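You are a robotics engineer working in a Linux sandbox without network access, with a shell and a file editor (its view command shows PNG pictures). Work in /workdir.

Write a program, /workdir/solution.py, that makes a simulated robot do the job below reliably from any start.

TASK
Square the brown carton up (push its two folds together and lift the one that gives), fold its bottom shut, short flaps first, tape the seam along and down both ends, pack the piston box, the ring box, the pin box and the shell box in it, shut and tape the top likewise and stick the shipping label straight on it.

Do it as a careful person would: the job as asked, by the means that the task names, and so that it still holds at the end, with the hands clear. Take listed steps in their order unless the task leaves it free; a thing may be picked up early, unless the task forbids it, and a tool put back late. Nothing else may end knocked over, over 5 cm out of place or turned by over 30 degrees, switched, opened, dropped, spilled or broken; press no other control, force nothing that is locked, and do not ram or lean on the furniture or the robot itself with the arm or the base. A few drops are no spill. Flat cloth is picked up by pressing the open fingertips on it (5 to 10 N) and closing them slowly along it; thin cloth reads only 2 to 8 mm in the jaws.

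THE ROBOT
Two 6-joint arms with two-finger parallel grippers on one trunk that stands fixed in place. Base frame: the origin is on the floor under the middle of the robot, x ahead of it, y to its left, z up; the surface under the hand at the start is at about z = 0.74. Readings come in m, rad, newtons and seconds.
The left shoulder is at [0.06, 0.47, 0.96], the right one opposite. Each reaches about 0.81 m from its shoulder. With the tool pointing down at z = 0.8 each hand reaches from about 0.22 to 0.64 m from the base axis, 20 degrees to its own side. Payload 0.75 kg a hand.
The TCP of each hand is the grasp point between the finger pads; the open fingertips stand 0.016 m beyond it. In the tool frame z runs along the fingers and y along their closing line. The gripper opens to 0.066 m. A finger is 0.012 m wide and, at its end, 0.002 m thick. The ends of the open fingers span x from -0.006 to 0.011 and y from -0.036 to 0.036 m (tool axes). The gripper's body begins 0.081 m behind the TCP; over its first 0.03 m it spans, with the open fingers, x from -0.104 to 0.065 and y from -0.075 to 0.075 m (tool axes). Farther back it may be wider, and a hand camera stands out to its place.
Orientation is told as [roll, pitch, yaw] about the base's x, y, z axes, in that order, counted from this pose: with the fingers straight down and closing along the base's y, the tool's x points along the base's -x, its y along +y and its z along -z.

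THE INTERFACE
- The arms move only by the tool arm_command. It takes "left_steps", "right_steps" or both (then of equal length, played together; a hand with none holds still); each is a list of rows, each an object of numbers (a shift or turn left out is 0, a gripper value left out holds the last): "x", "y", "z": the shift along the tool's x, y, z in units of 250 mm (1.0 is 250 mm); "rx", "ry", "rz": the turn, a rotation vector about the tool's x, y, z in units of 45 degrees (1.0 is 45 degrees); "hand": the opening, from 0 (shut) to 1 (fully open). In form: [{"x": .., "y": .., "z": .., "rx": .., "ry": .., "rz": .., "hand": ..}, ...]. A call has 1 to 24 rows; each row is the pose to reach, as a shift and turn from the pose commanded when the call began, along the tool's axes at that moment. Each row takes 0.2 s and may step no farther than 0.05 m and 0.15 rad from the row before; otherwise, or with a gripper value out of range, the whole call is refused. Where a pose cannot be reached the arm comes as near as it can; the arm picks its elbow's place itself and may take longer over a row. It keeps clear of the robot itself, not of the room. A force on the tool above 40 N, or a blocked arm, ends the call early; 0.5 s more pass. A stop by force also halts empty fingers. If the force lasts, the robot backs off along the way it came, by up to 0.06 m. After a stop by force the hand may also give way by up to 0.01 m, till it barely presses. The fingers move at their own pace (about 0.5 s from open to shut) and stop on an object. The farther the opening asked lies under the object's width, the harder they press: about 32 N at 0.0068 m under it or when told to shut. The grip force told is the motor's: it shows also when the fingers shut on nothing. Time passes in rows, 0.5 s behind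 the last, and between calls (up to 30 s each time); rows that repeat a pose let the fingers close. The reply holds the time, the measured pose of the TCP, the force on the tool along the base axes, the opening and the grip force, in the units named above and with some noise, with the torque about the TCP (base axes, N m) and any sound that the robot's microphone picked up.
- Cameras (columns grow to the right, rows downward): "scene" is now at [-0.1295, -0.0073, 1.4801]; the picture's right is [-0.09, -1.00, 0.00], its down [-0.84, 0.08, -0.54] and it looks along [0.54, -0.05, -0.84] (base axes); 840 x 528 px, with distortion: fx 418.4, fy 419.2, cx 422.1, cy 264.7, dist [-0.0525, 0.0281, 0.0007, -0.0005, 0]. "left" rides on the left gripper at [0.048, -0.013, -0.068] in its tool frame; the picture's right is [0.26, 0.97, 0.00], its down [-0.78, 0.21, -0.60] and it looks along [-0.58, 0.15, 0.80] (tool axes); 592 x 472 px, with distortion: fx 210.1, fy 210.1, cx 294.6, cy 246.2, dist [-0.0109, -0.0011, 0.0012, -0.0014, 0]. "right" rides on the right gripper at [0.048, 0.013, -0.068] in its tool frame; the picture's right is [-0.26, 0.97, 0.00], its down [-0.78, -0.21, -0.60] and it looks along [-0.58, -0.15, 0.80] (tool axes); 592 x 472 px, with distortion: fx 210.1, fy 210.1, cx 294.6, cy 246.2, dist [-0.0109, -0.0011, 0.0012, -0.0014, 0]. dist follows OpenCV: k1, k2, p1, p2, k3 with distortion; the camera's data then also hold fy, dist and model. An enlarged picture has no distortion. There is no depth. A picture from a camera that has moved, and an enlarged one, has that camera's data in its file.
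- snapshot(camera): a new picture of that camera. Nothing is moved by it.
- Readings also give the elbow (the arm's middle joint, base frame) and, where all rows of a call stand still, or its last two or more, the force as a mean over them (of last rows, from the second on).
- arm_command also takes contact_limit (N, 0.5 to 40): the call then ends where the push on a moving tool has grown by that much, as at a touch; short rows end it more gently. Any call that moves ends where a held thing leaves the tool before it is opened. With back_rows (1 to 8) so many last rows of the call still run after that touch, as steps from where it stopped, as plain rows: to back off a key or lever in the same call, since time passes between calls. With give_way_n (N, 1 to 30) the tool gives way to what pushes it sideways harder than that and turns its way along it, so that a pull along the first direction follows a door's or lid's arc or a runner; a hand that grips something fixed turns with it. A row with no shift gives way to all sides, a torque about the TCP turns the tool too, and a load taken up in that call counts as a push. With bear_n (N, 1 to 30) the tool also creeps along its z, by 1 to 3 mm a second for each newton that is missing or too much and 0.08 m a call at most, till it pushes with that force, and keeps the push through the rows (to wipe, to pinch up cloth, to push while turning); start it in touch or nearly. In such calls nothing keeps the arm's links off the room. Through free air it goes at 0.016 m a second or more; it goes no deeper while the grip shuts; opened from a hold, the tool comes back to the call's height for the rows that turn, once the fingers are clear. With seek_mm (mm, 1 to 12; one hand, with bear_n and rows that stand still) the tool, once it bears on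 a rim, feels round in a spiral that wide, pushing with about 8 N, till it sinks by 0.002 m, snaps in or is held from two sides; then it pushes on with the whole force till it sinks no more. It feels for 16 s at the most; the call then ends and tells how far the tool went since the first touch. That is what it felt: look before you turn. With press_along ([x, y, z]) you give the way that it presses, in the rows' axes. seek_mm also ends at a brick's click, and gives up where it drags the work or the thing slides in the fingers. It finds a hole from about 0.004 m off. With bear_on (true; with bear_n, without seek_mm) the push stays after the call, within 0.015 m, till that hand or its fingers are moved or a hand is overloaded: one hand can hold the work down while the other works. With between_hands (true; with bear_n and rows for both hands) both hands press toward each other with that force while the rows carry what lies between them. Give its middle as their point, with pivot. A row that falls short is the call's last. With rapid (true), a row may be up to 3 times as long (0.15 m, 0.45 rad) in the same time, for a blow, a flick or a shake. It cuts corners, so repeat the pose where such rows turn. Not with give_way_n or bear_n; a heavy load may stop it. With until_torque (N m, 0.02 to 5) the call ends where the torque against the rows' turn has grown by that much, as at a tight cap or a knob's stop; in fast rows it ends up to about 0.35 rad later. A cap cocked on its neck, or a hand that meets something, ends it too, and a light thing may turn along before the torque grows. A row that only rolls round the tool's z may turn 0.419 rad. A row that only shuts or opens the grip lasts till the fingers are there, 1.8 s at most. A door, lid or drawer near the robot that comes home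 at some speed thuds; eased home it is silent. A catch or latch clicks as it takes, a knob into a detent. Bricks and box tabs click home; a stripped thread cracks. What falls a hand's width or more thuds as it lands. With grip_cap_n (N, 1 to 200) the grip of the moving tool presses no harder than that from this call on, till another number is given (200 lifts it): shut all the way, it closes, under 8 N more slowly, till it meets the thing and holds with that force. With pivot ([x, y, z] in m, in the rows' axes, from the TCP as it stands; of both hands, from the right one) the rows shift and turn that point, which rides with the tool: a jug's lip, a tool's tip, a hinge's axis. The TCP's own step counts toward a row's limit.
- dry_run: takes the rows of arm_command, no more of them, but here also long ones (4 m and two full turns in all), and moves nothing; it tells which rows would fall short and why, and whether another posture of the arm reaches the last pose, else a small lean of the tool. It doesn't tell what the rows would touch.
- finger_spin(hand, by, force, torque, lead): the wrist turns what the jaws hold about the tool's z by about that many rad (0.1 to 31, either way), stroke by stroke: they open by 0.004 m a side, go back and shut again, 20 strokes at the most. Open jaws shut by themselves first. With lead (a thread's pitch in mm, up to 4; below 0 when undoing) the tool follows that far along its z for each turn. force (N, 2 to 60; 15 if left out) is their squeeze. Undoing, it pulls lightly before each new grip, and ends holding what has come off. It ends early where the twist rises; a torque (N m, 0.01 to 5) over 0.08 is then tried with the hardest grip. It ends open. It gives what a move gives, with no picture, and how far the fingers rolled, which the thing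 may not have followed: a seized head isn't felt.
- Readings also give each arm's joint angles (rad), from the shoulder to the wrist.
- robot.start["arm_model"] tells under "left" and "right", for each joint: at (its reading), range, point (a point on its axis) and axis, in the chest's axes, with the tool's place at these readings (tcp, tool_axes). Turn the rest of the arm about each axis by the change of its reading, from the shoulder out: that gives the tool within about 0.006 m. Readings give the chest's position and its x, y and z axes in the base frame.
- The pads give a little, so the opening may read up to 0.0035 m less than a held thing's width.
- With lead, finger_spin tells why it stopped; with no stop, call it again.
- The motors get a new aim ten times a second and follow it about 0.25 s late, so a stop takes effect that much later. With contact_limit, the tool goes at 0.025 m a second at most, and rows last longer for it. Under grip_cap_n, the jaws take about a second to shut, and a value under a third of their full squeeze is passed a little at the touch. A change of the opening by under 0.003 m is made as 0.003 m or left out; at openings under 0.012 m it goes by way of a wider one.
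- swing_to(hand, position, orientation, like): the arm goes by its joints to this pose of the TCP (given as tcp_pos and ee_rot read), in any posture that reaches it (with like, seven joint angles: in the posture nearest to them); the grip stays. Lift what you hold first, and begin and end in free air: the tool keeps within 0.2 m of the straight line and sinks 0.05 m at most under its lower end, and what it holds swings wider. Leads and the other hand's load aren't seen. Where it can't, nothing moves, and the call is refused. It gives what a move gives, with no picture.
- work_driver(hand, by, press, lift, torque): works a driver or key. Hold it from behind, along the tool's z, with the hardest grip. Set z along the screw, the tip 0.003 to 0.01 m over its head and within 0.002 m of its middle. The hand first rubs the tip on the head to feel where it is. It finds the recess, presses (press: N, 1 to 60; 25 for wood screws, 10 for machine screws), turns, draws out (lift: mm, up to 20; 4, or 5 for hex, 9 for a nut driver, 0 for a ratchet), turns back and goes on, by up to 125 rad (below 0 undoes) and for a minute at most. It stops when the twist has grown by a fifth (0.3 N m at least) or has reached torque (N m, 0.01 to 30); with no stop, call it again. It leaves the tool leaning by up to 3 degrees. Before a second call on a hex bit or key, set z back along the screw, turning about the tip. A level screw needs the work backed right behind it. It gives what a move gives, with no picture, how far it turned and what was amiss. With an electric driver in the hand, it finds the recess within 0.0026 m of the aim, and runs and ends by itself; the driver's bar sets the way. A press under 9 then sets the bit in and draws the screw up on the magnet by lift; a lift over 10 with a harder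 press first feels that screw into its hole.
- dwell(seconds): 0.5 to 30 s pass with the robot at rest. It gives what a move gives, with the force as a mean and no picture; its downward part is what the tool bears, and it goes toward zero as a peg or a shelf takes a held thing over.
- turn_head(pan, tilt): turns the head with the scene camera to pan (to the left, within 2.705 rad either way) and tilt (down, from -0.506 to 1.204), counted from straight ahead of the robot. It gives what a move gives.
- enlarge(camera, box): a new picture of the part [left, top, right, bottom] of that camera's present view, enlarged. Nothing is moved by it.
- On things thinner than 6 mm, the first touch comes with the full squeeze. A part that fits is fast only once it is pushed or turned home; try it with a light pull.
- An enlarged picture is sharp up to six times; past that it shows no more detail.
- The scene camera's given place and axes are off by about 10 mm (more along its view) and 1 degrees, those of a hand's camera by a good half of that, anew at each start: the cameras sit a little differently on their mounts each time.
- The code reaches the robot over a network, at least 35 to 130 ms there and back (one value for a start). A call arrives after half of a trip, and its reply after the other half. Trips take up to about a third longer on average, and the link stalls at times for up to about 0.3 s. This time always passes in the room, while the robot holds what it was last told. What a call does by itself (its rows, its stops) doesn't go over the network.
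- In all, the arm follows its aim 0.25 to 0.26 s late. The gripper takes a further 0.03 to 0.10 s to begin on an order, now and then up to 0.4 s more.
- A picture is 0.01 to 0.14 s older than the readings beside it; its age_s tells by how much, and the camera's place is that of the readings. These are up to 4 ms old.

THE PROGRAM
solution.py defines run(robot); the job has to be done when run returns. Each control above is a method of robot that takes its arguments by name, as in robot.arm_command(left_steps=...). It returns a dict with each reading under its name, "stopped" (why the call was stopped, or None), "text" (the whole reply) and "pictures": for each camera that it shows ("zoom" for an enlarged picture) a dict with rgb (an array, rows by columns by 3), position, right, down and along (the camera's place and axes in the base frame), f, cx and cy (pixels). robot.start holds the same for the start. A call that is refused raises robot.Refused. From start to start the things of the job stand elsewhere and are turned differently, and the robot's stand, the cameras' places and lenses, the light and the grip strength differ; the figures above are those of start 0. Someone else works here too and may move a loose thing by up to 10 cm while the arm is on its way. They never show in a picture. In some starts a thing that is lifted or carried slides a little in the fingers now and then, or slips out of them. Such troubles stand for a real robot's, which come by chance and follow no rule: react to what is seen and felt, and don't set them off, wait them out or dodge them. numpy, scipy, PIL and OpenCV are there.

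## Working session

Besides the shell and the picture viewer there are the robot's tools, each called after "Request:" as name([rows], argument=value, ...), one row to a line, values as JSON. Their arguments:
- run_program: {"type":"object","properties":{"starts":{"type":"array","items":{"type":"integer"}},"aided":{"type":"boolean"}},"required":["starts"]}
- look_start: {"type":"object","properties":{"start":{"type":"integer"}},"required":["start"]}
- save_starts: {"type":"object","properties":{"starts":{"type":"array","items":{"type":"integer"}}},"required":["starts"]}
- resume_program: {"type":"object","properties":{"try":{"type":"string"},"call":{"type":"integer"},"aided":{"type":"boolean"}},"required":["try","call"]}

Start 0 reads:
clock: 0.0
left_tcp_pos: [0.3245, 0.1412, 1.0045]
left_ee_rot: [0.01, 0.009, 0.002]
left_wrist_force: [-0.4, 0.0, 0.0]
left_wrist_torque: [0.01, 0.0, 0.01]
left_opening: 0.066
left_grasp_force: 0.1
left_joint angles: [0.892, 0.232, 0.0, 1.452, 0.002, 1.471, 0.892]
left_elbow: [0.1391, 0.371, 1.2381]
right_tcp_pos: [0.3385, -0.1038, 1.0326]
right_ee_rot: [-0.009, 0.007, 0.002]
right_wrist_force: [-0.3, -0.7, 0.7]
right_wrist_torque: [0.0, -0.01, 0.02]
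right_opening: 0.066
right_grasp_force: 0.1
right_joint angles: [0.92, 0.365, 0.0, 1.162, 0.002, 1.627, 0.918]
right_elbow: [0.1589, -0.341, 1.2193]
chest position: [-0.0001, -0.0, 0.96]
chest axes: [[1.0, 0.0004, 0.0], [-0.0004, 1.0, 0.0], [0.0, 0.0, 1.0]]
head pan, tilt: [-0.094, 1.0]
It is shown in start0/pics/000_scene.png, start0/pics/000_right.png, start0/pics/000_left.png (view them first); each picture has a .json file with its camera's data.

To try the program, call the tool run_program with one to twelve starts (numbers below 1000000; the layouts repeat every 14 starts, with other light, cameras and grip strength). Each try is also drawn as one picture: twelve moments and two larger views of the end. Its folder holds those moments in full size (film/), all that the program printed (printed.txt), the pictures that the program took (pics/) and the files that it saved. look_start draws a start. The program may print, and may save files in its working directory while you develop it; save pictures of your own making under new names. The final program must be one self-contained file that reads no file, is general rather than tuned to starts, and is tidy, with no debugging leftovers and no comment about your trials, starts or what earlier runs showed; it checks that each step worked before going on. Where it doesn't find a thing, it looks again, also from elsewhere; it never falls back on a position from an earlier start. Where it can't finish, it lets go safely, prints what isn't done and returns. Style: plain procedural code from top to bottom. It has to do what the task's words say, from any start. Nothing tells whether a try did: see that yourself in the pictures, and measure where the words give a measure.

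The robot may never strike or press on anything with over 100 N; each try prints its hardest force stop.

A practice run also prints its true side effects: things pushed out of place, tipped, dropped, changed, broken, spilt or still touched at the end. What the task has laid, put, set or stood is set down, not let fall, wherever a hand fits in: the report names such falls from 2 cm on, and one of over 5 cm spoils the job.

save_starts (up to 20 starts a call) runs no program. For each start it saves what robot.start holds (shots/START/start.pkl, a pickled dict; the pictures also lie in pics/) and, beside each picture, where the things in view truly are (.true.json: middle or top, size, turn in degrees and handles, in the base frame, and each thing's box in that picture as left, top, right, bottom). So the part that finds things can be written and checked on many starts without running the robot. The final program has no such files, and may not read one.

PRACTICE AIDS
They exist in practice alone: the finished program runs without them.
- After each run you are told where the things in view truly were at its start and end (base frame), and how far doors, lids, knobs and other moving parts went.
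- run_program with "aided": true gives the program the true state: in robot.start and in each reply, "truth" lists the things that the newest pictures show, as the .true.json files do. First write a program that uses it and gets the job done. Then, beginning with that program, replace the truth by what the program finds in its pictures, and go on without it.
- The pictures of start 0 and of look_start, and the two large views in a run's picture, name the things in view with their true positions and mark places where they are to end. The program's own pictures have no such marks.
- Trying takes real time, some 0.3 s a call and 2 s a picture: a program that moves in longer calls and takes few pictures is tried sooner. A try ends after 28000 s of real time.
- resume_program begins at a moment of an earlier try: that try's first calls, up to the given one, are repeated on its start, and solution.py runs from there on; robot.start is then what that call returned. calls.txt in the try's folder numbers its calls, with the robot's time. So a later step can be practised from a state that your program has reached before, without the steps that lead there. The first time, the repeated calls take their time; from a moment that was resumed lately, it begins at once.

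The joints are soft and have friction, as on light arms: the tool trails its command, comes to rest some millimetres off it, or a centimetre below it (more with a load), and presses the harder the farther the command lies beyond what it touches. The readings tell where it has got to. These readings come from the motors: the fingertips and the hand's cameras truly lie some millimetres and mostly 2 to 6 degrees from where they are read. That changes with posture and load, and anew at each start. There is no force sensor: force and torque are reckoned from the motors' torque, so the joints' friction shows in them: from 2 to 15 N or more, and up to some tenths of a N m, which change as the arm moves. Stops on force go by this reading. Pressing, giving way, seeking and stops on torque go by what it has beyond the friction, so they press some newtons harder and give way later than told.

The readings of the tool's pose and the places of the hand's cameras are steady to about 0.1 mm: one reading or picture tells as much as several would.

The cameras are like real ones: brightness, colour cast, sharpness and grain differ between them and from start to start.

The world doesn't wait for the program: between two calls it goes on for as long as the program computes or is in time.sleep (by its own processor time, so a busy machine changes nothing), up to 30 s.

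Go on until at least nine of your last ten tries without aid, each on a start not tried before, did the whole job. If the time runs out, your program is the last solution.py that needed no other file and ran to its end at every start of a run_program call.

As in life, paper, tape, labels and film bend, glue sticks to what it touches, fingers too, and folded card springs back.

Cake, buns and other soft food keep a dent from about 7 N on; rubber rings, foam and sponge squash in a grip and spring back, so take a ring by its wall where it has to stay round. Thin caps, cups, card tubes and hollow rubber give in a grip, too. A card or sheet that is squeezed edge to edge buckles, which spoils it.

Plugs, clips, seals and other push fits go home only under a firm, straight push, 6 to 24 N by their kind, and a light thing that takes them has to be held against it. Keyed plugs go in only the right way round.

```bash
cd /workdir; ls -laR . | head -50; cat start0/pics/*.json; nproc; free -g; python3 -V; pip list 2>/dev/null
```

```text
.:
total 16
drwxr-xr-x  4 agent agent 4096 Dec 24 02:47 .
drwxr-xr-x 22 root  root  4096 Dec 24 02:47 ..
drwxr-xr-x  2 agent agent 4096 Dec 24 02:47 pics
drwxr-xr-x  3 agent agent 4096 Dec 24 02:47 start0

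./pics:
total 8
drwxr-xr-x 2 agent agent 4096 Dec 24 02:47 .
drwxr-xr-x 4 agent agent 4096 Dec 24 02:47 ..

./start0:
total 12
drwxr-xr-x 3 agent agent 4096 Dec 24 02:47 .
drwxr-xr-x 4 agent agent 4096 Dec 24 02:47 ..
drwxr-xr-x 2 agent agent 4096 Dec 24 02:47 pics

./start0/pics:
total 1312
drwxr-xr-x 2 agent agent   4096 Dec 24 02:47 .
drwxr-xr-x 3 agent agent   4096 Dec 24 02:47 ..
-rw-r--r-- 1 agent agent    277 Jan  1  1970 000_left.json
-rw-r--r-- 1 agent agent 365153 Jan  1  1970 000_left.png
-rw-r--r-- 1 agent agent    276 Jan  1  1970 000_right.json
-rw-r--r-- 1 agent agent 403453 Jan  1  1970 000_right.png
-rw-r--r-- 1 agent agent    279 Jan  1  1970 000_scene.json
-rw-r--r-- 1 agent agent 546699 Jan  1  1970 000_scene.png
{"position": [0.2772, 0.128, 1.0724], "right": [-0.2561, 0.9665, 0.0114], "down": [0.7808, 0.1999, 0.5919], "along": [0.5699, 0.1605, -0.8059], "f": 210.1, "cx": 294.6, "cy": 246.2, "fy": 210.1, "dist": [-0.0109, -0.0011, 0.0012, -0.0014, 0], "model": "radial", "age_s": 0.036}{"position": [0.29, -0.0915, 1.1012], "right": [0.2555, 0.9667, -0.01], "down": [0.7794, -0.1999, 0.5938], "along": [0.572, -0.1595, -0.8046], "f": 210.1, "cx": 294.6, "cy": 246.2, "fy": 210.1, "dist": [-0.0109, -0.0011, 0.0012, -0.0014, 0], "model": "radial", "age_s": 0.044}{"position": [-0.1295, -0.0073, 1.4801], "right": [-0.093, -0.9957, 0.0], "down": [-0.8376, 0.0782, -0.5406], "along": [0.5383, -0.0503, -0.8413], "f": 418.4, "cx": 422.1, "cy": 264.7, "fy": 419.2, "dist": [-0.0525, 0.0281, 0.0007, -0.0005, 0], "model": "radial", "age_s": 0.039}2
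               total        used        free      shared  buff/cache   available
Mem:               3           0           3           0           0           3
Swap:              0           0           0
Python 3.13.15
```

View /workdir/start0/pics/000_scene.png

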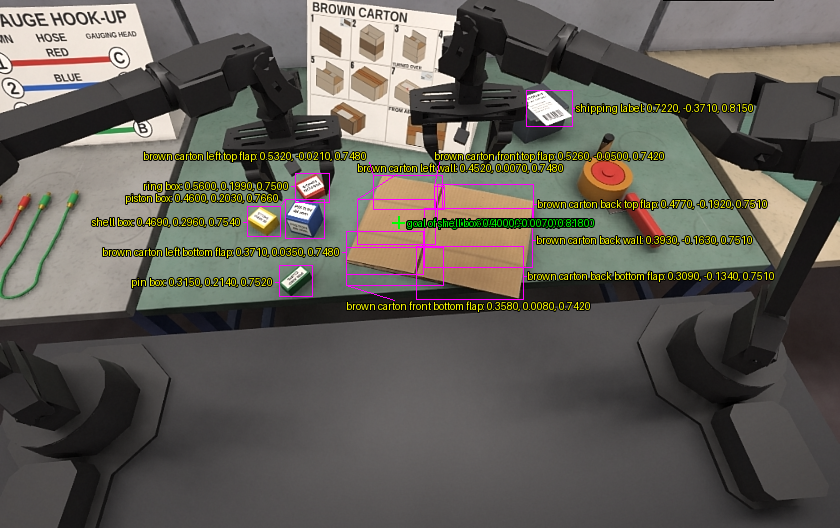

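View /workdir/start0/pics/000_left.png

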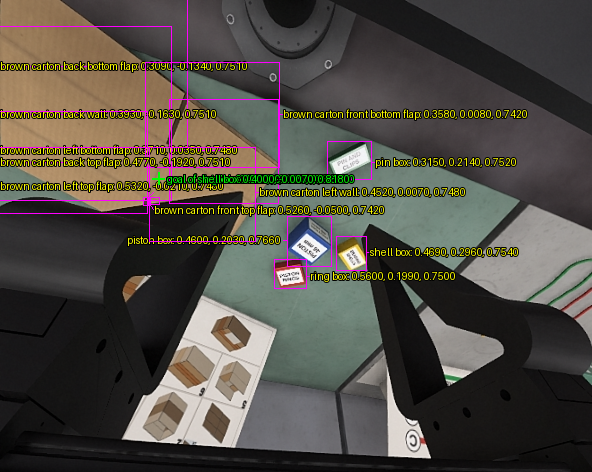

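View /workdir/start0/pics/000_right.png

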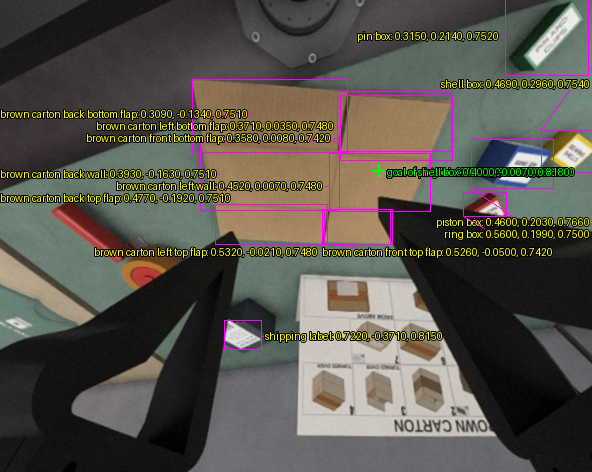

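Request:
save_starts(starts=[0,1,2,3,4,5,6,7,8,9,10,11,12,13])

```text
shots/0: start.pkl, pics/000_scene.true.json, pics/000_right.true.json, pics/000_left.true.json
shots/1: start.pkl, pics/000_scene.true.json, pics/000_right.true.json, pics/000_left.true.json
shots/2: start.pkl, pics/000_scene.true.json, pics/000_right.true.json, pics/000_left.true.json
shots/3: start.pkl, pics/000_scene.true.json, pics/000_right.true.json, pics/000_left.true.json
shots/4: start.pkl, pics/000_scene.true.json, pics/000_right.true.json, pics/000_left.true.json
shots/5: start.pkl, pics/000_scene.true.json, pics/000_right.true.json, pics/000_left.true.json
shots/6: start.pkl, pics/000_scene.true.json, pics/000_right.true.json, pics/000_left.true.json
shots/7: start.pkl, pics/000_scene.true.json, pics/000_right.true.json, pics/000_left.true.json
shots/8: start.pkl, pics/000_scene.true.json, pics/000_right.true.json, pics/000_left.true.json
shots/9: start.pkl, pics/000_scene.true.json, pics/000_right.true.json, pics/000_left.true.json
shots/10: start.pkl, pics/000_scene.true.json, pics/000_right.true.json, pics/000_left.true.json
shots/11: start.pkl, pics/000_scene.true.json, pics/000_right.true.json, pics/000_left.true.json
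shots/12: start.pkl, pics/000_scene.true.json, pics/000_right.true.json, pics/000_left.true.json
shots/13: start.pkl, pics/000_scene.true.json, pics/000_right.true.json, pics/000_left.true.json
```

```bash
cd /workdir; ls -R shots/0; cat shots/0/pics/000_scene.true.json; python3 -c "
import pickle
s=pickle.load(open('shots/0/start.pkl','rb'))
for k,v in s.items():
    if k=='pictures':
        for c,p in v.items(): print(c,{kk:(vv if kk!='rgb' else vv.shape) for kk,vv in p.items()})
    else: print(k,repr(v))
"; python3 -m pip list 2>/dev/null; python3 -c "import cv2,scipy,numpy,PIL;print(cv2.__version__,scipy.__version__,numpy.__version__,PIL.__version__)"
```

```text
shots/0:
pics
start.pkl

shots/0/pics:
000_left.json
000_left.png
000_left.true.json
000_right.json
000_right.png
000_right.true.json
000_scene.json
000_scene.png
000_scene.true.json
{"time_s": 0.0, "things": [{"name": "piston box", "centre": [0.46, 0.203, 0.766], "size": [0.054, 0.054, 0.052], "yaw": -112.0, "tilt": 0, "foot_top_z": [0.74, 0.792], "box": [285, 199, 324, 238]}, {"name": "brown carton inside", "top": [0.4, -0.007, 0.818], "size": [0.198, 0.138], "yaw": -109.0}, {"name": "ring box", "centre": [0.56, 0.199, 0.75], "size": [0.056, 0.056, 0.02], "yaw": 121.0, "tilt": 0, "foot_top_z": [0.74, 0.76], "box": [295, 173, 329, 202]}, {"name": "pin box", "centre": [0.315, 0.214, 0.752], "size": [0.056, 0.028, 0.024], "yaw": 135.0, "tilt": 0, "foot_top_z": [0.74, 0.764], "box": [279, 265, 312, 296]}, {"name": "shell box", "centre": [0.469, 0.296, 0.754], "size": [0.05, 0.04, 0.028], "yaw": 52.0, "tilt": 0, "foot_top_z": [0.74, 0.768], "box": [247, 206, 280, 236]}, {"name": "shipping label", "centre": [0.722, -0.371, 0.815], "size": [0.076, 0.114, 0.0], "yaw": -67.0, "tilt": 0, "foot_top_z": [0.814, 0.816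], "box": [526, 90, 572, 126]}, {"name": "brown carton left bottom flap", "centre": [0.371, 0.035, 0.748], "handles": [[0.335, 0.022, 0.749]], "moves": "turns", "axis": [-0.33, -0.94, 0.03], "pivot": [0.408, 0.022, 0.748], "now": 0.0, "shut_open": [90.0, 0.0], "box": [346, 231, 423, 274]}, {"name": "brown carton back bottom flap", "centre": [0.309, -0.134, 0.751], "handles": [[0.27, -0.156, 0.751]], "moves": "turns", "axis": [-0.33, -0.94, 0.0], "pivot": [0.345, -0.146, 0.751], "now": 0.0, "shut_open": [90.0, 0.0], "box": [416, 246, 523, 299]}, {"name": "brown carton back wall", "centre": [0.393, -0.163, 0.751], "moves": "turns", "axis": [-0.94, 0.33, 0.0], "pivot": [0.358, -0.262, 0.749], "now": 178.0, "shut_open": [90.0, 0.0], "box": [424, 208, 532, 267]}, {"name": "brown carton front bottom flap", "centre": [0.358, 0.008, 0.742], "handles": [[0.341, 0.05, 0.742]], "moves": "turns", "axis": [0.33, 0.94, 0.0], "pivot": [0.394, -0.005, 0.742], "now": 0.0, "shut_open": [90.0, 0.0], "box": [346, 247, 443, 285]}, {"name": "brown carton left wall", "centre": [0.452, 0.007, 0.748], "moves": "turns", "axis": [-0.94, 0.33, 0.0], "pivot": [0.427, -0.064, 0.749], "now": 2.0, "shut_open": [90.0, 0.0], "box": [357, 199, 435, 244]}, {"name": "brown carton back top flap", "centre": [0.477, -0.192, 0.751], "handles": [[0.505, -0.202, 0.751]], "moves": "turns", "axis": [0.33, 0.94, 0.0], "pivot": [0.441, -0.18, 0.751], "now": 0.0, "shut_open": [90.0, 0.0], "box": [437, 184, 533, 227]}, {"name": "brown carton front top flap", "centre": [0.526, -0.05, 0.742], "handles": [[0.554, -0.06, 0.742]], "moves": "turns", "axis": [-0.33, -0.94, 0.0], "pivot": [0.49, -0.038, 0.742], "now": 0.0, "shut_open": [90.0, 0.0], "box": [434, 186, 444, 209]}, {"name": "brown carton left top flap", "centre":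 [0.532, -0.021, 0.748], "handles": [[0.56, -0.03, 0.748]], "moves": "turns", "axis": [0.33, 0.94, -0.03], "pivot": [0.496, -0.008, 0.748], "now": 0.0, "shut_open": [90.0, 0.0], "box": [373, 175, 442, 209]}]}stopped None
text 'clock: 0.0\nleft_tcp_pos: [0.3245, 0.1412, 1.0045]\nleft_ee_rot: [0.01, 0.009, 0.002]\nleft_wrist_force: [-0.4, 0.0, 0.0]\nleft_wrist_torque: [0.01, 0.0, 0.01]\nleft_opening: 0.066\nleft_grasp_force: 0.1\nleft_joint angles: [0.892, 0.232, 0.0, 1.452, 0.002, 1.471, 0.892]\nleft_elbow: [0.1391, 0.371, 1.2381]\nright_tcp_pos: [0.3385, -0.1038, 1.0326]\nright_ee_rot: [-0.009, 0.007, 0.002]\nright_wrist_force: [-0.3, -0.7, 0.7]\nright_wrist_torque: [0.0, -0.01, 0.02]\nright_opening: 0.066\nright_grasp_force: 0.1\nright_joint angles: [0.92, 0.365, 0.0, 1.162, 0.002, 1.627, 0.918]\nright_elbow: [0.1589, -0.341, 1.2193]\nchest position: [-0.0001, -0.0, 0.96]\nchest axes: [[1.0, 0.0004, 0.0], [-0.0004, 1.0, 0.0], [0.0, 0.0, 1.0]]\nhead pan, tilt: [-0.094, 1.0]'
clock 0.0
left_tcp_pos [0.3245, 0.1412, 1.0045]
left_ee_rot [0.01, 0.009, 0.002]
left_wrist_force [-0.4, 0.0, 0.0]
left_wrist_torque [0.01, 0.0, 0.01]
left_opening 0.066
left_grasp_force 0.1
left_joint angles [0.892, 0.232, 0.0, 1.452, 0.002, 1.471, 0.892]
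left_elbow [0.1391, 0.371, 1.2381]
right_tcp_pos [0.3385, -0.1038, 1.0326]
right_ee_rot [-0.009, 0.007, 0.002]
right_wrist_force [-0.3, -0.7, 0.7]
right_wrist_torque [0.0, -0.01, 0.02]
right_opening 0.066
right_grasp_force 0.1
right_joint angles [0.92, 0.365, 0.0, 1.162, 0.002, 1.627, 0.918]
right_elbow [0.1589, -0.341, 1.2193]
chest position [-0.0001, -0.0, 0.96]
chest axes [[1.0, 0.0004, 0.0], [-0.0004, 1.0, 0.0], [0.0, 0.0, 1.0]]
head pan, tilt [-0.094, 1.0]
scene {'position': array([-0.1295, -0.0073,  1.4801]), 'right': array([-0.093 , -0.9957,  0.    ]), 'down': array([-0.8376,  0.0782, -0.5406]), 'along': array([ 0.5383, -0.0503, -0.8413]), 'f': 418.4, 'cx': 422.1, 'cy': 264.7, 'fy': 419.2, 'dist': array([-0.0525,  0.0281,  0.0007, -0.0005,  0.    ]), 'model': 'radial', 'age_s': 0.039, 'rgb': (528, 840, 3)}
right {'position': array([ 0.29  , -0.0915,  1.1012]), 'right': array([ 0.2555,  0.9667, -0.01  ]), 'down': array([ 0.7794, -0.1999,  0.5938]), 'along': array([ 0.572 , -0.1595, -0.8046]), 'f': 210.1, 'cx': 294.6, 'cy': 246.2, 'fy': 210.1, 'dist': array([-0.0109, -0.0011,  0.0012, -0.0014,  0.    ]), 'model': 'radial', 'age_s': 0.044, 'rgb': (472, 592, 3)}
left {'position': array([0.2772, 0.128 , 1.0724]), 'right': array([-0.2561,  0.9665,  0.0114]), 'down': array([0.7808, 0.1999, 0.5919]), 'along': array([ 0.5699,  0.1605, -0.8059]), 'f': 210.1, 'cx': 294.6, 'cy': 246.2, 'fy': 210.1, 'dist': array([-0.0109, -0.0011,  0.0012, -0.0014,  0.    ]), 'model': 'radial', 'age_s': 0.036, 'rgb': (472, 592, 3)}
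arm_model {'left': {'at': [0.89274, 0.23178, 0.00017, 1.45246, 0.00175, 1.47096, 0.89239], 'range': [[-3.05433, 3.05433], [-1.81514, 1.22173], [0.0, 0.0], [0.03491, 3.10669], [-3.05433, 3.05433], [-1.8326, 2.19911], [-3.05433, 3.05433]], 'point': [[0.06, 0.47, -0.048], [0.06, 0.47, 0.0], [0.06, 0.47, 0.0], [0.1396, 0.3712, 0.2783], [0.2643, 0.2164, 0.2556], [0.3266, 0.1391, 0.2443], [0.3255, 0.1401, 0.1396]], 'axis': [[0.0, 0.0, -1.0], [0.7787, 0.6273, 0.0], [0.0, 0.0, 0.0], [0.7787, 0.6273, 0.0], [-0.6233, 0.7737, 0.1133], [0.7786, 0.6275, -0.0017], [0.0099, -0.0096, 0.9999]], 'slides': [False, False, False, False, False, False, False], 'tcp': [0.3247, 0.141, 0.0446], 'tool_axes': [[-1.0, -0.0007, 0.0091], [-0.0007, 1.0, 0.0096], [-0.0091, 0.0096, -0.9999]]}, 'right': {'at': [0.91996, 0.3639, 0.0, 1.16274, 0.00087, 1.62577, 0.91839], 'range': [[-3.05433, 3.05433], [-1.81514, 1.22173], [0.0, 0.0], [0.03491, 3.10669], [-3.05433, 3.05433], [-1.8326, 2.19911], [-3.05433, 3.05433]], 'point': [[0.06, -0.47, -0.0481], [0.06, -0.47, 0.0], [0.06, -0.47, 0.0], [0.1584, -0.3408, 0.2591], [0.2795, -0.1818, 0.268], [0.34, -0.1023, 0.2724], [0.3392, -0.1032, 0.1676]], 'axis': [[0.0, 0.0, 1.0], [-0.7956, 0.6058, 0.0], [0.0, 0.0, 0.0], [-0.7956, 0.6058, 0.0], [0.6052, 0.7948, 0.044], [-0.7956, 0.6058, 0.0009], [-0.0074, -0.0082, -0.9999]], 'slides': [False, False, False, False, False, False, False], 'tcp': [0.3386, -0.1039, 0.0726], 'tool_axes': [[-1.0, -0.0008, 0.0066], [-0.0008, 1.0, -0.0082], [-0.0066, -0.0082, -0.9999]]}}
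4.12.0 1.16.1 2.3.5 12.3.0
```

```bash
cd /workdir; python3 -c "
import json,glob
for i in range(14):
    print('---',i)
    seen={}
    for c in ['scene','left','right']:
        for t in json.load(open(f'shots/{i}/pics/000_{c}.true.json'))['things']:
            seen[t['name']]=t
    for n,t in seen.items():
        if 'flap' in n: continue
        print('  ',n,{k:v for k,v in t.items() if k not in('name','box','moves','shut_open','tilt')})
"
python3 -c "
import pickle,numpy as np
from PIL import Image
ims=[pickle.load(open(f'shots/{i}/start.pkl','rb'))['pictures']['scene']['rgb'] for i in range(14)]
ims=[im[0:330,100:760] for im in ims]
Image.fromarray(np.vstack([np.hstack(ims[i:i+3]) for i in (0,3,6)])).save('m1.png')
Image.fromarray(np.vstack([np.hstack((ims+ims)[i:i+3]) for i in (9,12)])).save('m2.png')
"
```

```text
--- 0
   piston box {'centre': [0.46, 0.203, 0.766], 'size': [0.054, 0.054, 0.052], 'yaw': -112.0, 'foot_top_z': [0.74, 0.792]}
   brown carton inside {'top': [0.4, -0.007, 0.818], 'size': [0.198, 0.138], 'yaw': -109.0}
   ring box {'centre': [0.56, 0.199, 0.75], 'size': [0.056, 0.056, 0.02], 'yaw': 121.0, 'foot_top_z': [0.74, 0.76]}
   pin box {'centre': [0.315, 0.214, 0.752], 'size': [0.056, 0.028, 0.024], 'yaw': 135.0, 'foot_top_z': [0.74, 0.764]}
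   shell box {'centre': [0.469, 0.296, 0.754], 'size': [0.05, 0.04, 0.028], 'yaw': 52.0, 'foot_top_z': [0.74, 0.768]}
   shipping label {'centre': [0.722, -0.371, 0.815], 'size': [0.076, 0.114, 0.0], 'yaw': -67.0, 'foot_top_z': [0.814, 0.816]}
   brown carton back wall {'centre': [0.393, -0.163, 0.751], 'axis': [-0.94, 0.33, 0.0], 'pivot': [0.358, -0.262, 0.749], 'now': 178.0}
   brown carton left wall {'centre': [0.452, 0.007, 0.748], 'axis': [-0.94, 0.33, 0.0], 'pivot': [0.427, -0.064, 0.749], 'now': 2.0}
--- 1
   brown carton {'centre': [0.426, -0.011, 0.742], 'size': [0.21, 0.101, 0.004], 'yaw': -74.0, 'foot_top_z': [0.74, 0.743]}
   piston box {'centre': [0.615, -0.059, 0.766], 'size': [0.054, 0.054, 0.052], 'yaw': -16.0, 'foot_top_z': [0.74, 0.792]}
   brown carton inside {'top': [0.383, -0.023, 0.818], 'size': [0.198, 0.138], 'yaw': -74.0}
   ring box {'centre': [0.446, 0.21, 0.75], 'size': [0.056, 0.056, 0.02], 'yaw': -98.0, 'foot_top_z': [0.74, 0.76]}
   pin box {'centre': [0.312, 0.312, 0.752], 'size': [0.056, 0.028, 0.024], 'yaw': -36.0, 'foot_top_z': [0.74, 0.764]}
   shell box {'centre': [0.534, 0.199, 0.754], 'size': [0.05, 0.04, 0.028], 'yaw': 159.0, 'foot_top_z': [0.74, 0.768]}
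   shipping label {'centre': [0.625, -0.335, 0.815], 'size': [0.076, 0.114, 0.0], 'yaw': -85.0, 'foot_top_z': [0.814, 0.816]}
   brown carton left wall {'centre': [0.418, 0.018, 0.748], 'axis': [-0.96, -0.27, 0.0], 'pivot': [0.438, -0.054, 0.749], 'now': 2.0}
   brown carton back wall {'centre': [0.467, -0.155, 0.751], 'axis': [-0.96, -0.27, 0.0], 'pivot': [0.495, -0.256, 0.749], 'now': 178.0}
   red tape gun {'centre': [0.429, -0.436, 0.769], 'size': [0.307, 0.125, 0.058], 'yaw': 10.0, 'foot_top_z': [0.74, 0.798], 'handles': [[0.34, -0.469, 0.769]]}
--- 2
   brown carton {'centre': [0.452, -0.059, 0.742], 'size': [0.21, 0.101, 0.004], 'yaw': -87.0, 'foot_top_z': [0.74, 0.743]}
   piston box {'centre': [0.586, 0.145, 0.766], 'size': [0.054, 0.054, 0.052], 'yaw': -40.0, 'foot_top_z': [0.74, 0.792]}
   brown carton inside {'top': [0.407, -0.062, 0.818], 'size': [0.198, 0.138], 'yaw': -87.0}
   ring box {'centre': [0.474, 0.329, 0.75], 'size': [0.056, 0.056, 0.02], 'yaw': 111.0, 'foot_top_z': [0.74, 0.76]}
   pin box {'centre': [0.656, 0.251, 0.752], 'size': [0.056, 0.028, 0.024], 'yaw': -97.0, 'foot_top_z': [0.74, 0.764]}
   shell box {'centre': [0.321, 0.18, 0.754], 'size': [0.05, 0.04, 0.028], 'yaw': 159.0, 'foot_top_z': [0.74, 0.768]}
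   shipping label {'centre': [0.696, -0.315, 0.815], 'size': [0.076, 0.114, 0.0], 'yaw': -117.0, 'foot_top_z': [0.814, 0.816]}
   brown carton left wall {'centre': [0.45, -0.029, 0.748], 'axis': [-1.0, -0.06, 0.0], 'pivot': [0.454, -0.104, 0.749], 'now': 2.0}
   brown carton back wall {'centre': [0.46, -0.209, 0.751], 'axis': [-1.0, -0.06, 0.0], 'pivot': [0.467, -0.313, 0.749], 'now': 178.0}
--- 3
   brown carton {'centre': [0.331, -0.148, 0.742], 'size': [0.21, 0.101, 0.004], 'yaw': -105.0, 'foot_top_z': [0.74, 0.743]}
   piston box {'centre': [0.435, 0.152, 0.766], 'size': [0.054, 0.054, 0.052], 'yaw': 135.0, 'foot_top_z': [0.74, 0.792]}
   brown carton inside {'top': [0.288, -0.136, 0.818], 'size': [0.198, 0.138], 'yaw': -105.0}
   ring box {'centre': [0.569, -0.17, 0.75], 'size': [0.056, 0.056, 0.02], 'yaw': 78.0, 'foot_top_z': [0.74, 0.76]}
   pin box {'centre': [0.333, 0.093, 0.752], 'size': [0.056, 0.028, 0.024], 'yaw': 121.0, 'foot_top_z': [0.74, 0.764]}
   shell box {'centre': [0.428, 0.054, 0.754], 'size': [0.05, 0.04, 0.028], 'yaw': 77.0, 'foot_top_z': [0.74, 0.768]}
   shipping label {'centre': [0.586, -0.512, 0.815], 'size': [0.076, 0.114, 0.0], 'yaw': -116.0, 'foot_top_z': [0.814, 0.816]}
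   brown carton left wall {'centre': [0.339, -0.119, 0.748], 'axis': [-0.97, 0.26, 0.0], 'pivot': [0.32, -0.191, 0.749], 'now': 2.0}
   brown carton back wall {'centre': [0.293, -0.293, 0.751], 'axis': [-0.97, 0.26, 0.0], 'pivot': [0.266, -0.394, 0.749], 'now': 178.0}
   red tape gun {'centre': [0.329, -0.636, 0.769], 'size': [0.307, 0.125, 0.058], 'yaw': 10.0, 'foot_top_z': [0.74, 0.798], 'handles': [[0.24, -0.669, 0.769]]}
--- 4
   piston box {'centre': [0.585, 0.245, 0.766], 'size': [0.054, 0.054, 0.052], 'yaw': -147.0, 'foot_top_z': [0.74, 0.792]}
   brown carton inside {'top': [0.384, -0.11, 0.818], 'size': [0.198, 0.138], 'yaw': -78.0}
   ring box {'centre': [0.627, 0.119, 0.75], 'size': [0.056, 0.056, 0.02], 'yaw': -127.0, 'foot_top_z': [0.74, 0.76]}
   pin box {'centre': [0.369, 0.069, 0.752], 'size': [0.056, 0.028, 0.024], 'yaw': -178.0, 'foot_top_z': [0.74, 0.764]}
   shell box {'centre': [0.465, 0.111, 0.754], 'size': [0.05, 0.04, 0.028], 'yaw': 144.0, 'foot_top_z': [0.74, 0.768]}
   shipping label {'centre': [0.711, -0.368, 0.815], 'size': [0.076, 0.114, 0.0], 'yaw': -115.0, 'foot_top_z': [0.814, 0.816]}
   brown carton left wall {'centre': [0.422, -0.071, 0.748], 'axis': [-0.98, -0.21, 0.0], 'pivot': [0.438, -0.144, 0.749], 'now': 2.0}
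   brown carton back wall {'centre': [0.46, -0.247, 0.751], 'axis': [-0.98, -0.21, 0.0], 'pivot': [0.482, -0.35, 0.749], 'now': 178.0}
--- 5
   brown carton {'centre': [0.355, -0.126, 0.742], 'size': [0.21, 0.101, 0.004], 'yaw': -3.0, 'foot_top_z': [0.74, 0.743]}
   piston box {'centre': [0.435, 0.069, 0.766], 'size': [0.054, 0.054, 0.052], 'yaw': 34.0, 'foot_top_z': [0.74, 0.792]}
   brown carton inside {'top': [0.353, -0.171, 0.818], 'size': [0.198, 0.138], 'yaw': -3.0}
   ring box {'centre': [0.483, 0.176, 0.75], 'size': [0.056, 0.056, 0.02], 'yaw': -130.0, 'foot_top_z': [0.74, 0.76]}
   pin box {'centre': [0.305, 0.125, 0.752], 'size': [0.056, 0.028, 0.024], 'yaw': 166.0, 'foot_top_z': [0.74, 0.764]}
   shell box {'centre': [0.463, 0.294, 0.754], 'size': [0.05, 0.04, 0.028], 'yaw': -140.0, 'foot_top_z': [0.74, 0.768]}
   shipping label {'centre': [0.649, -0.426, 0.815], 'size': [0.076, 0.114, 0.0], 'yaw': -104.0, 'foot_top_z': [0.814, 0.816]}
   brown carton back wall {'centre': [0.505, -0.133, 0.751], 'axis': [-0.05, -1.0, 0.0], 'pivot': [0.61, -0.138, 0.749], 'now': 178.0}
   brown carton left wall {'centre': [0.325, -0.125, 0.748], 'axis': [-0.05, -1.0, 0.0], 'pivot': [0.4, -0.128, 0.749], 'now': 2.0}
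   red tape gun {'centre': [0.429, -0.536, 0.769], 'size': [0.307, 0.125, 0.058], 'yaw': 10.0, 'foot_top_z': [0.74, 0.798], 'handles': [[0.34, -0.569, 0.769]]}
--- 6
   brown carton {'centre': [0.415, 0.035, 0.742], 'size': [0.21, 0.101, 0.004], 'yaw': -90.0, 'foot_top_z': [0.74, 0.743]}
   piston box {'centre': [0.56, 0.275, 0.766], 'size': [0.054, 0.054, 0.052], 'yaw': -33.0, 'foot_top_z': [0.74, 0.792]}
   brown carton inside {'top': [0.37, 0.035, 0.818], 'size': [0.198, 0.138], 'yaw': -90.0}
   ring box {'centre': [0.335, 0.339, 0.75], 'size': [0.056, 0.056, 0.02], 'yaw': -177.0, 'foot_top_z': [0.74, 0.76]}
   pin box {'centre': [0.611, 0.187, 0.752], 'size': [0.056, 0.028, 0.024], 'yaw': -18.0, 'foot_top_z': [0.74, 0.764]}
   shell box {'centre': [0.448, 0.37, 0.754], 'size': [0.05, 0.04, 0.028], 'yaw': -120.0, 'foot_top_z': [0.74, 0.768]}
   shipping label {'centre': [0.615, -0.31, 0.815], 'size': [0.076, 0.114, 0.0], 'yaw': -90.0, 'foot_top_z': [0.814, 0.816]}
   brown carton back wall {'centre': [0.415, -0.115, 0.751], 'axis': [-1.0, 0.0, 0.0], 'pivot': [0.415, -0.22, 0.749], 'now': 178.0}
   brown carton left wall {'centre': [0.415, 0.065, 0.748], 'axis': [-1.0, 0.0, 0.0], 'pivot': [0.415, -0.01, 0.749], 'now': 2.0}
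   label feeder {'centre': [0.641, -0.31, 0.777], 'size': [0.12, 0.118, 0.075], 'yaw': -90.0, 'foot_top_z': [0.74, 0.815]}
--- 7
   brown carton {'centre': [0.416, 0.003, 0.742], 'size': [0.21, 0.101, 0.004], 'yaw': -96.0, 'foot_top_z': [0.74, 0.743]}
   piston box {'centre': [0.391, 0.206, 0.766], 'size': [0.054, 0.054, 0.052], 'yaw': 149.0, 'foot_top_z': [0.74, 0.792]}
   brown carton inside {'top': [0.372, 0.008, 0.818], 'size': [0.198, 0.138], 'yaw': -96.0}
   ring box {'centre': [0.613, 0.277, 0.75], 'size': [0.056, 0.056, 0.02], 'yaw': -69.0, 'foot_top_z': [0.74, 0.76]}
   pin box {'centre': [0.354, 0.316, 0.752], 'size': [0.056, 0.028, 0.024], 'yaw': 163.0, 'foot_top_z': [0.74, 0.764]}
   shell box {'centre': [0.503, 0.163, 0.754], 'size': [0.05, 0.04, 0.028], 'yaw': -22.0, 'foot_top_z': [0.74, 0.768]}
   shipping label {'centre': [0.714, -0.285, 0.815], 'size': [0.076, 0.114, 0.0], 'yaw': -88.0, 'foot_top_z': [0.814, 0.816]}
   brown carton back wall {'centre': [0.399, -0.146, 0.751], 'axis': [-0.99, 0.11, 0.0], 'pivot': [0.388, -0.25, 0.749], 'now': 178.0}
   brown carton left wall {'centre': [0.42, 0.033, 0.748], 'axis': [-0.99, 0.11, 0.0], 'pivot': [0.411, -0.042, 0.749], 'now': 2.0}
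   red tape gun {'centre': [0.429, -0.436, 0.769], 'size': [0.307, 0.125, 0.058], 'yaw': 10.0, 'foot_top_z': [0.74, 0.798], 'handles': [[0.34, -0.469, 0.769]]}
--- 8
   brown carton {'centre': [0.416, -0.106, 0.742], 'size': [0.21, 0.101, 0.004], 'yaw': -83.0, 'foot_top_z': [0.74, 0.743]}
   piston box {'centre': [0.634, -0.082, 0.766], 'size': [0.054, 0.054, 0.052], 'yaw': 2.0, 'foot_top_z': [0.74, 0.792]}
   brown carton inside {'top': [0.372, -0.111, 0.818], 'size': [0.198, 0.138], 'yaw': -83.0}
   ring box {'centre': [0.333, 0.078, 0.75], 'size': [0.056, 0.056, 0.02], 'yaw': -26.0, 'foot_top_z': [0.74, 0.76]}
   pin box {'centre': [0.419, 0.105, 0.752], 'size': [0.056, 0.028, 0.024], 'yaw': -49.0, 'foot_top_z': [0.74, 0.764]}
   shell box {'centre': [0.456, 0.272, 0.754], 'size': [0.05, 0.04, 0.028], 'yaw': 23.0, 'foot_top_z': [0.74, 0.768]}
   shipping label {'centre': [0.611, -0.372, 0.815], 'size': [0.076, 0.114, 0.0], 'yaw': -108.0, 'foot_top_z': [0.814, 0.816]}
   brown carton back wall {'centre': [0.435, -0.255, 0.751], 'axis': [-0.99, -0.13, 0.0], 'pivot': [0.448, -0.359, 0.749], 'now': 178.0}
   brown carton left wall {'centre': [0.412, -0.076, 0.748], 'axis': [-0.99, -0.13, 0.0], 'pivot': [0.421, -0.15, 0.749], 'now': 2.0}
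   label feeder {'centre': [0.636, -0.379, 0.777], 'size': [0.12, 0.118, 0.075], 'yaw': -108.0, 'foot_top_z': [0.74, 0.815]}
   red tape gun {'centre': [0.429, -0.536, 0.769], 'size': [0.307, 0.125, 0.058], 'yaw': 10.0, 'foot_top_z': [0.74, 0.798], 'handles': [[0.34, -0.569, 0.769]]}
--- 9
   brown carton {'centre': [0.449, 0.121, 0.742], 'size': [0.21, 0.101, 0.004], 'yaw': -97.0, 'foot_top_z': [0.74, 0.743]}
   piston box {'centre': [0.631, 0.143, 0.766], 'size': [0.054, 0.054, 0.052], 'yaw': -26.0, 'foot_top_z': [0.74, 0.792]}
   brown carton inside {'top': [0.405, 0.127, 0.818], 'size': [0.198, 0.138], 'yaw': -97.0}
   ring box {'centre': [0.291, 0.351, 0.75], 'size': [0.056, 0.056, 0.02], 'yaw': -172.0, 'foot_top_z': [0.74, 0.76]}
   pin box {'centre': [0.399, 0.382, 0.752], 'size': [0.056, 0.028, 0.024], 'yaw': -68.0, 'foot_top_z': [0.74, 0.764]}
   shell box {'centre': [0.415, 0.283, 0.754], 'size': [0.05, 0.04, 0.028], 'yaw': 156.0, 'foot_top_z': [0.74, 0.768]}
   shipping label {'centre': [0.717, -0.242, 0.815], 'size': [0.076, 0.114, 0.0], 'yaw': -63.0, 'foot_top_z': [0.814, 0.816]}
   brown carton back wall {'centre': [0.43, -0.028, 0.751], 'axis': [-0.99, 0.13, 0.0], 'pivot': [0.417, -0.132, 0.749], 'now': 178.0}
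   brown carton left wall {'centre': [0.453, 0.151, 0.748], 'axis': [-0.99, 0.13, 0.0], 'pivot': [0.444, 0.076, 0.749], 'now': 2.0}
   red tape gun {'centre': [0.429, -0.386, 0.769], 'size': [0.307, 0.125, 0.058], 'yaw': 10.0, 'foot_top_z': [0.74, 0.798], 'handles': [[0.34, -0.419, 0.769]]}
--- 10
   brown carton {'centre': [0.404, 0.024, 0.742], 'size': [0.21, 0.101, 0.004], 'yaw': -71.0, 'foot_top_z': [0.74, 0.743]}
   piston box {'centre': [0.428, 0.199, 0.766], 'size': [0.054, 0.054, 0.052], 'yaw': -157.0, 'foot_top_z': [0.74, 0.792]}
   brown carton inside {'top': [0.362, 0.01, 0.818], 'size': [0.198, 0.138], 'yaw': -71.0}
   ring box {'centre': [0.588, 0.195, 0.75], 'size': [0.056, 0.056, 0.02], 'yaw': -155.0, 'foot_top_z': [0.74, 0.76]}
   pin box {'centre': [0.469, 0.354, 0.752], 'size': [0.056, 0.028, 0.024], 'yaw': 131.0, 'foot_top_z': [0.74, 0.764]}
   shell box {'centre': [0.579, 0.112, 0.754], 'size': [0.05, 0.04, 0.028], 'yaw': 94.0, 'foot_top_z': [0.74, 0.768]}
   shipping label {'centre': [0.639, -0.248, 0.815], 'size': [0.076, 0.114, 0.0], 'yaw': -109.0, 'foot_top_z': [0.814, 0.816]}
   brown carton left wall {'centre': [0.395, 0.053, 0.748], 'axis': [-0.95, -0.33, 0.0], 'pivot': [0.419, -0.018, 0.749], 'now': 2.0}
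   brown carton back wall {'centre': [0.453, -0.117, 0.751], 'axis': [-0.95, -0.33, 0.0], 'pivot': [0.488, -0.216, 0.749], 'now': 178.0}
--- 11
   brown carton {'centre': [0.443, 0.142, 0.742], 'size': [0.21, 0.101, 0.004], 'yaw': -83.0, 'foot_top_z': [0.74, 0.743]}
   piston box {'centre': [0.636, 0.3, 0.766], 'size': [0.054, 0.054, 0.052], 'yaw': 138.0, 'foot_top_z': [0.74, 0.792]}
   brown carton inside {'top': [0.399, 0.137, 0.818], 'size': [0.198, 0.138], 'yaw': -83.0}
   ring box {'centre': [0.442, 0.37, 0.75], 'size': [0.056, 0.056, 0.02], 'yaw': -173.0, 'foot_top_z': [0.74, 0.76]}
   pin box {'centre': [0.528, 0.357, 0.752], 'size': [0.056, 0.028, 0.024], 'yaw': -30.0, 'foot_top_z': [0.74, 0.764]}
   shell box {'centre': [0.387, 0.474, 0.754], 'size': [0.05, 0.04, 0.028], 'yaw': -123.0, 'foot_top_z': [0.74, 0.768]}
   shipping label {'centre': [0.686, -0.21, 0.815], 'size': [0.076, 0.114, 0.0], 'yaw': -91.0, 'foot_top_z': [0.814, 0.816]}
   brown carton back wall {'centre': [0.462, -0.007, 0.751], 'axis': [-0.99, -0.12, 0.0], 'pivot': [0.475, -0.111, 0.749], 'now': 178.0}
   brown carton left wall {'centre': [0.44, 0.172, 0.748], 'axis': [-0.99, -0.12, 0.0], 'pivot': [0.449, 0.097, 0.749], 'now': 2.0}
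   red tape gun {'centre': [0.479, -0.336, 0.769], 'size': [0.307, 0.125, 0.058], 'yaw': 10.0, 'foot_top_z': [0.74, 0.798], 'handles': [[0.39, -0.369, 0.769]]}
--- 12
   brown carton {'centre': [0.461, 0.123, 0.742], 'size': [0.21, 0.101, 0.004], 'yaw': -72.0, 'foot_top_z': [0.74, 0.743]}
   piston box {'centre': [0.646, 0.112, 0.766], 'size': [0.054, 0.054, 0.052], 'yaw': -57.0, 'foot_top_z': [0.74, 0.792]}
   brown carton inside {'top': [0.419, 0.109, 0.818], 'size': [0.198, 0.138], 'yaw': -72.0}
   ring box {'centre': [0.496, 0.386, 0.75], 'size': [0.056, 0.056, 0.02], 'yaw': -52.0, 'foot_top_z': [0.74, 0.76]}
   pin box {'centre': [0.382, 0.285, 0.752], 'size': [0.056, 0.028, 0.024], 'yaw': -120.0, 'foot_top_z': [0.74, 0.764]}
   shell box {'centre': [0.294, 0.326, 0.754], 'size': [0.05, 0.04, 0.028], 'yaw': -17.0, 'foot_top_z': [0.74, 0.768]}
   shipping label {'centre': [0.672, -0.2, 0.815], 'size': [0.076, 0.114, 0.0], 'yaw': -76.0, 'foot_top_z': [0.814, 0.816]}
   brown carton left wall {'centre': [0.452, 0.152, 0.748], 'axis': [-0.95, -0.31, 0.0], 'pivot': [0.475, 0.08, 0.749], 'now': 2.0}
   brown carton back wall {'centre': [0.507, -0.02, 0.751], 'axis': [-0.95, -0.31, 0.0], 'pivot': [0.539, -0.12, 0.749], 'now': 178.0}
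--- 13
   brown carton {'centre': [0.415, 0.085, 0.742], 'size': [0.21, 0.101, 0.004], 'yaw': -90.0, 'foot_top_z': [0.74, 0.743]}
   piston box {'centre': [0.524, 0.394, 0.766], 'size': [0.054, 0.054, 0.052], 'yaw': -169.0, 'foot_top_z': [0.74, 0.792]}
   brown carton inside {'top': [0.37, 0.085, 0.818], 'size': [0.198, 0.138], 'yaw': -90.0}
   ring box {'centre': [0.353, 0.263, 0.75], 'size': [0.056, 0.056, 0.02], 'yaw': -166.0, 'foot_top_z': [0.74, 0.76]}
   pin box {'centre': [0.599, 0.16, 0.752], 'size': [0.056, 0.028, 0.024], 'yaw': 53.0, 'foot_top_z': [0.74, 0.764]}
   shell box {'centre': [0.348, 0.37, 0.754], 'size': [0.05, 0.04, 0.028], 'yaw': -74.0, 'foot_top_z': [0.74, 0.768]}
   shipping label {'centre': [0.615, -0.26, 0.815], 'size': [0.076, 0.114, 0.0], 'yaw': -90.0, 'foot_top_z': [0.814, 0.816]}
   brown carton back wall {'centre': [0.415, -0.065, 0.751], 'axis': [-1.0, 0.0, 0.0], 'pivot': [0.415, -0.17, 0.749], 'now': 178.0}
   brown carton left wall {'centre': [0.415, 0.115, 0.748], 'axis': [-1.0, 0.0, 0.0], 'pivot': [0.415, 0.04, 0.749], 'now': 2.0}
   red tape gun {'centre': [0.429, -0.386, 0.769], 'size': [0.307, 0.125, 0.058], 'yaw': 10.0, 'foot_top_z': [0.74, 0.798], 'handles': [[0.34, -0.419, 0.769]]}
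```

View /workdir/m1.png

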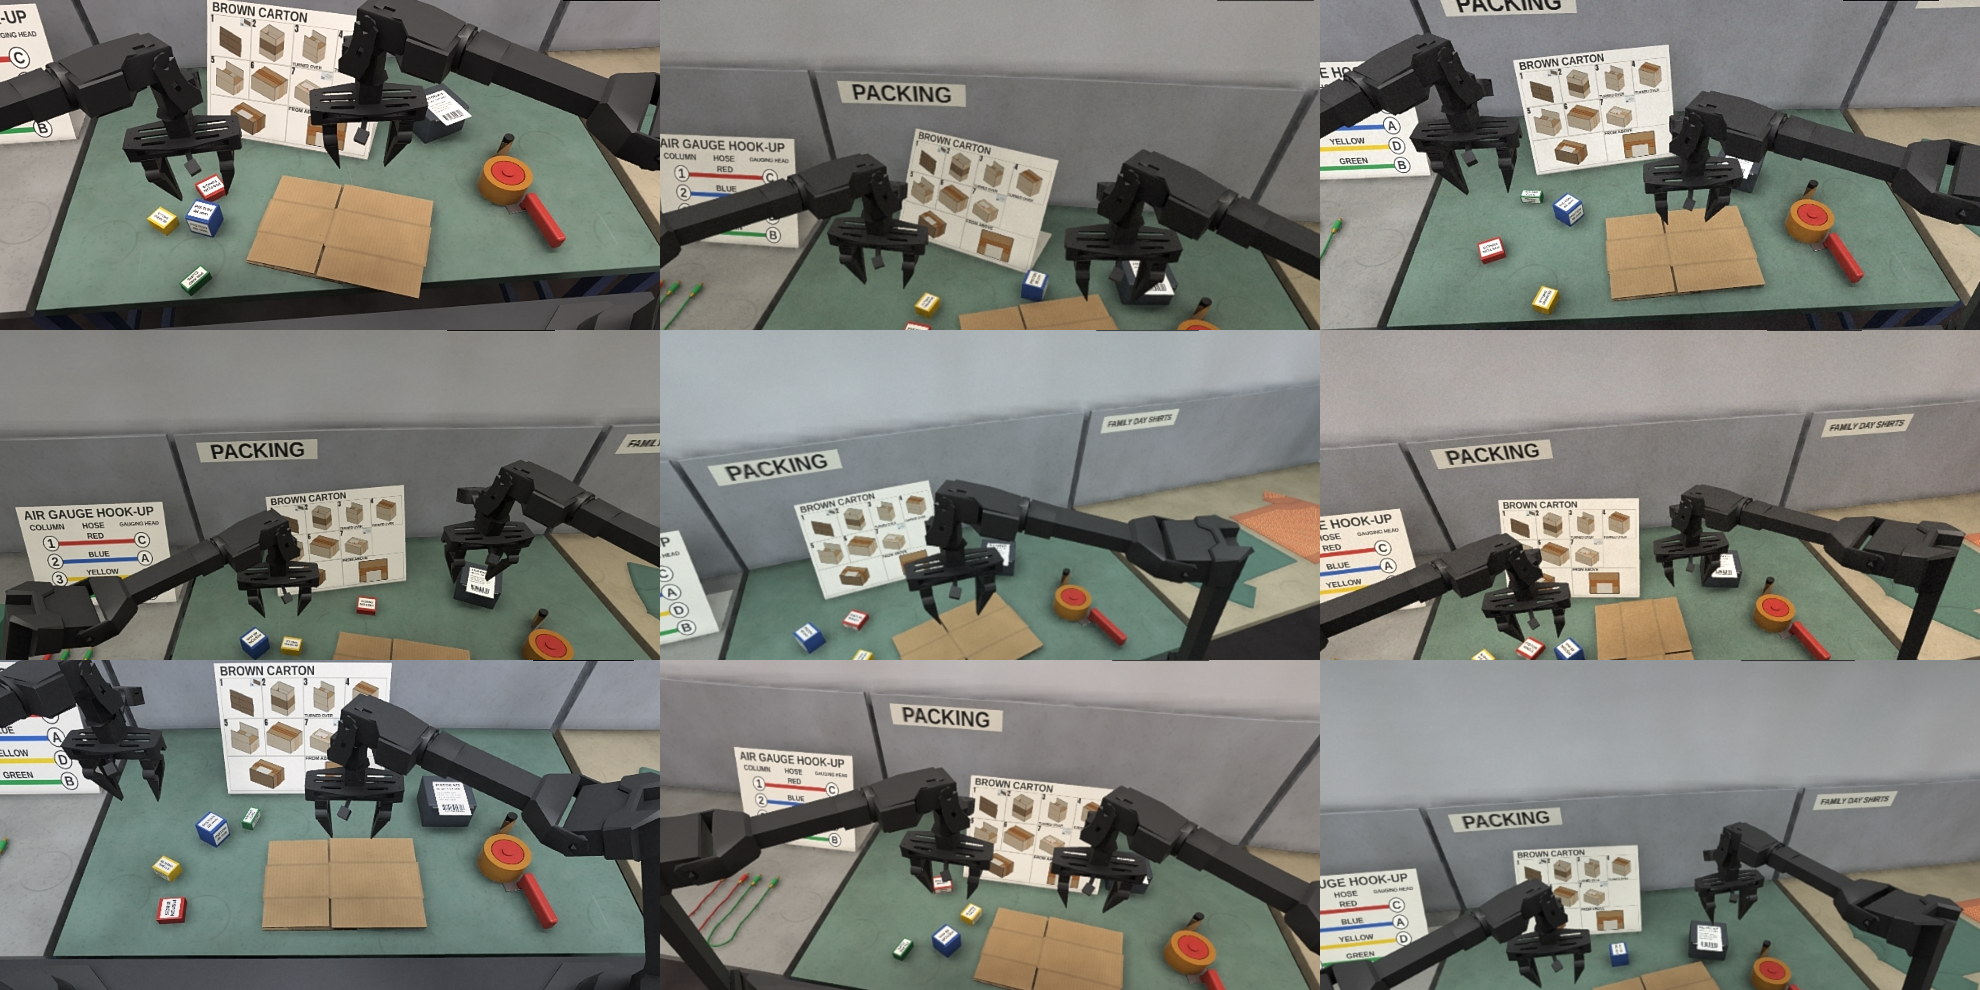

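```bash
cd /workdir; cat > solution.py <<'EOF'
import numpy as np, os, sys, time
def run(robot):
    print(os.getcwd(), os.listdir('.'), sys.version)
    print([a for a in dir(robot) if not a.startswith('_')])
    print(robot.start.keys())
    print(robot.start.get('truth'))
    r=robot.swing_to(hand='right',position=[0.3,-0.55,1.15],orientation=[0,0,0])
    print(r['text']); print(r.keys())
    r=robot.turn_head(pan=0.0,tilt=0.75)
    print(r['text']); print(r.keys(), r['pictures'].keys())
    r=robot.snapshot(camera='scene')
    print(r['text']); print(r.keys(), r['pictures'].keys())
    p=r['pictures']['scene']
    def proj(P):
        d=np.array(P)-p['position']
        return p['cx']+p['f']*(d@p['right'])/(d@p['along']), p['cy']+p['f']*(d@p['down'])/(d@p['along'])
    for P,w in [((0.78,0.03,0.87),110),((0.63,-0.31,0.8),50),((0.43,-0.44,0.77),90),((0.415,-0.05,0.75),110),((0.55,0.28,0.76),110)]:
        u,v=proj(P)
        r=robot.enlarge(camera='scene',box=[int(u-w),int(v-w*0.8),int(u+w),int(v+w*0.8)])
        print(r['text']); print({k:(x if k!='rgb' else x.shape) for k,x in r['pictures']['zoom'].items()})
EOF
```

```text
(no output)
```

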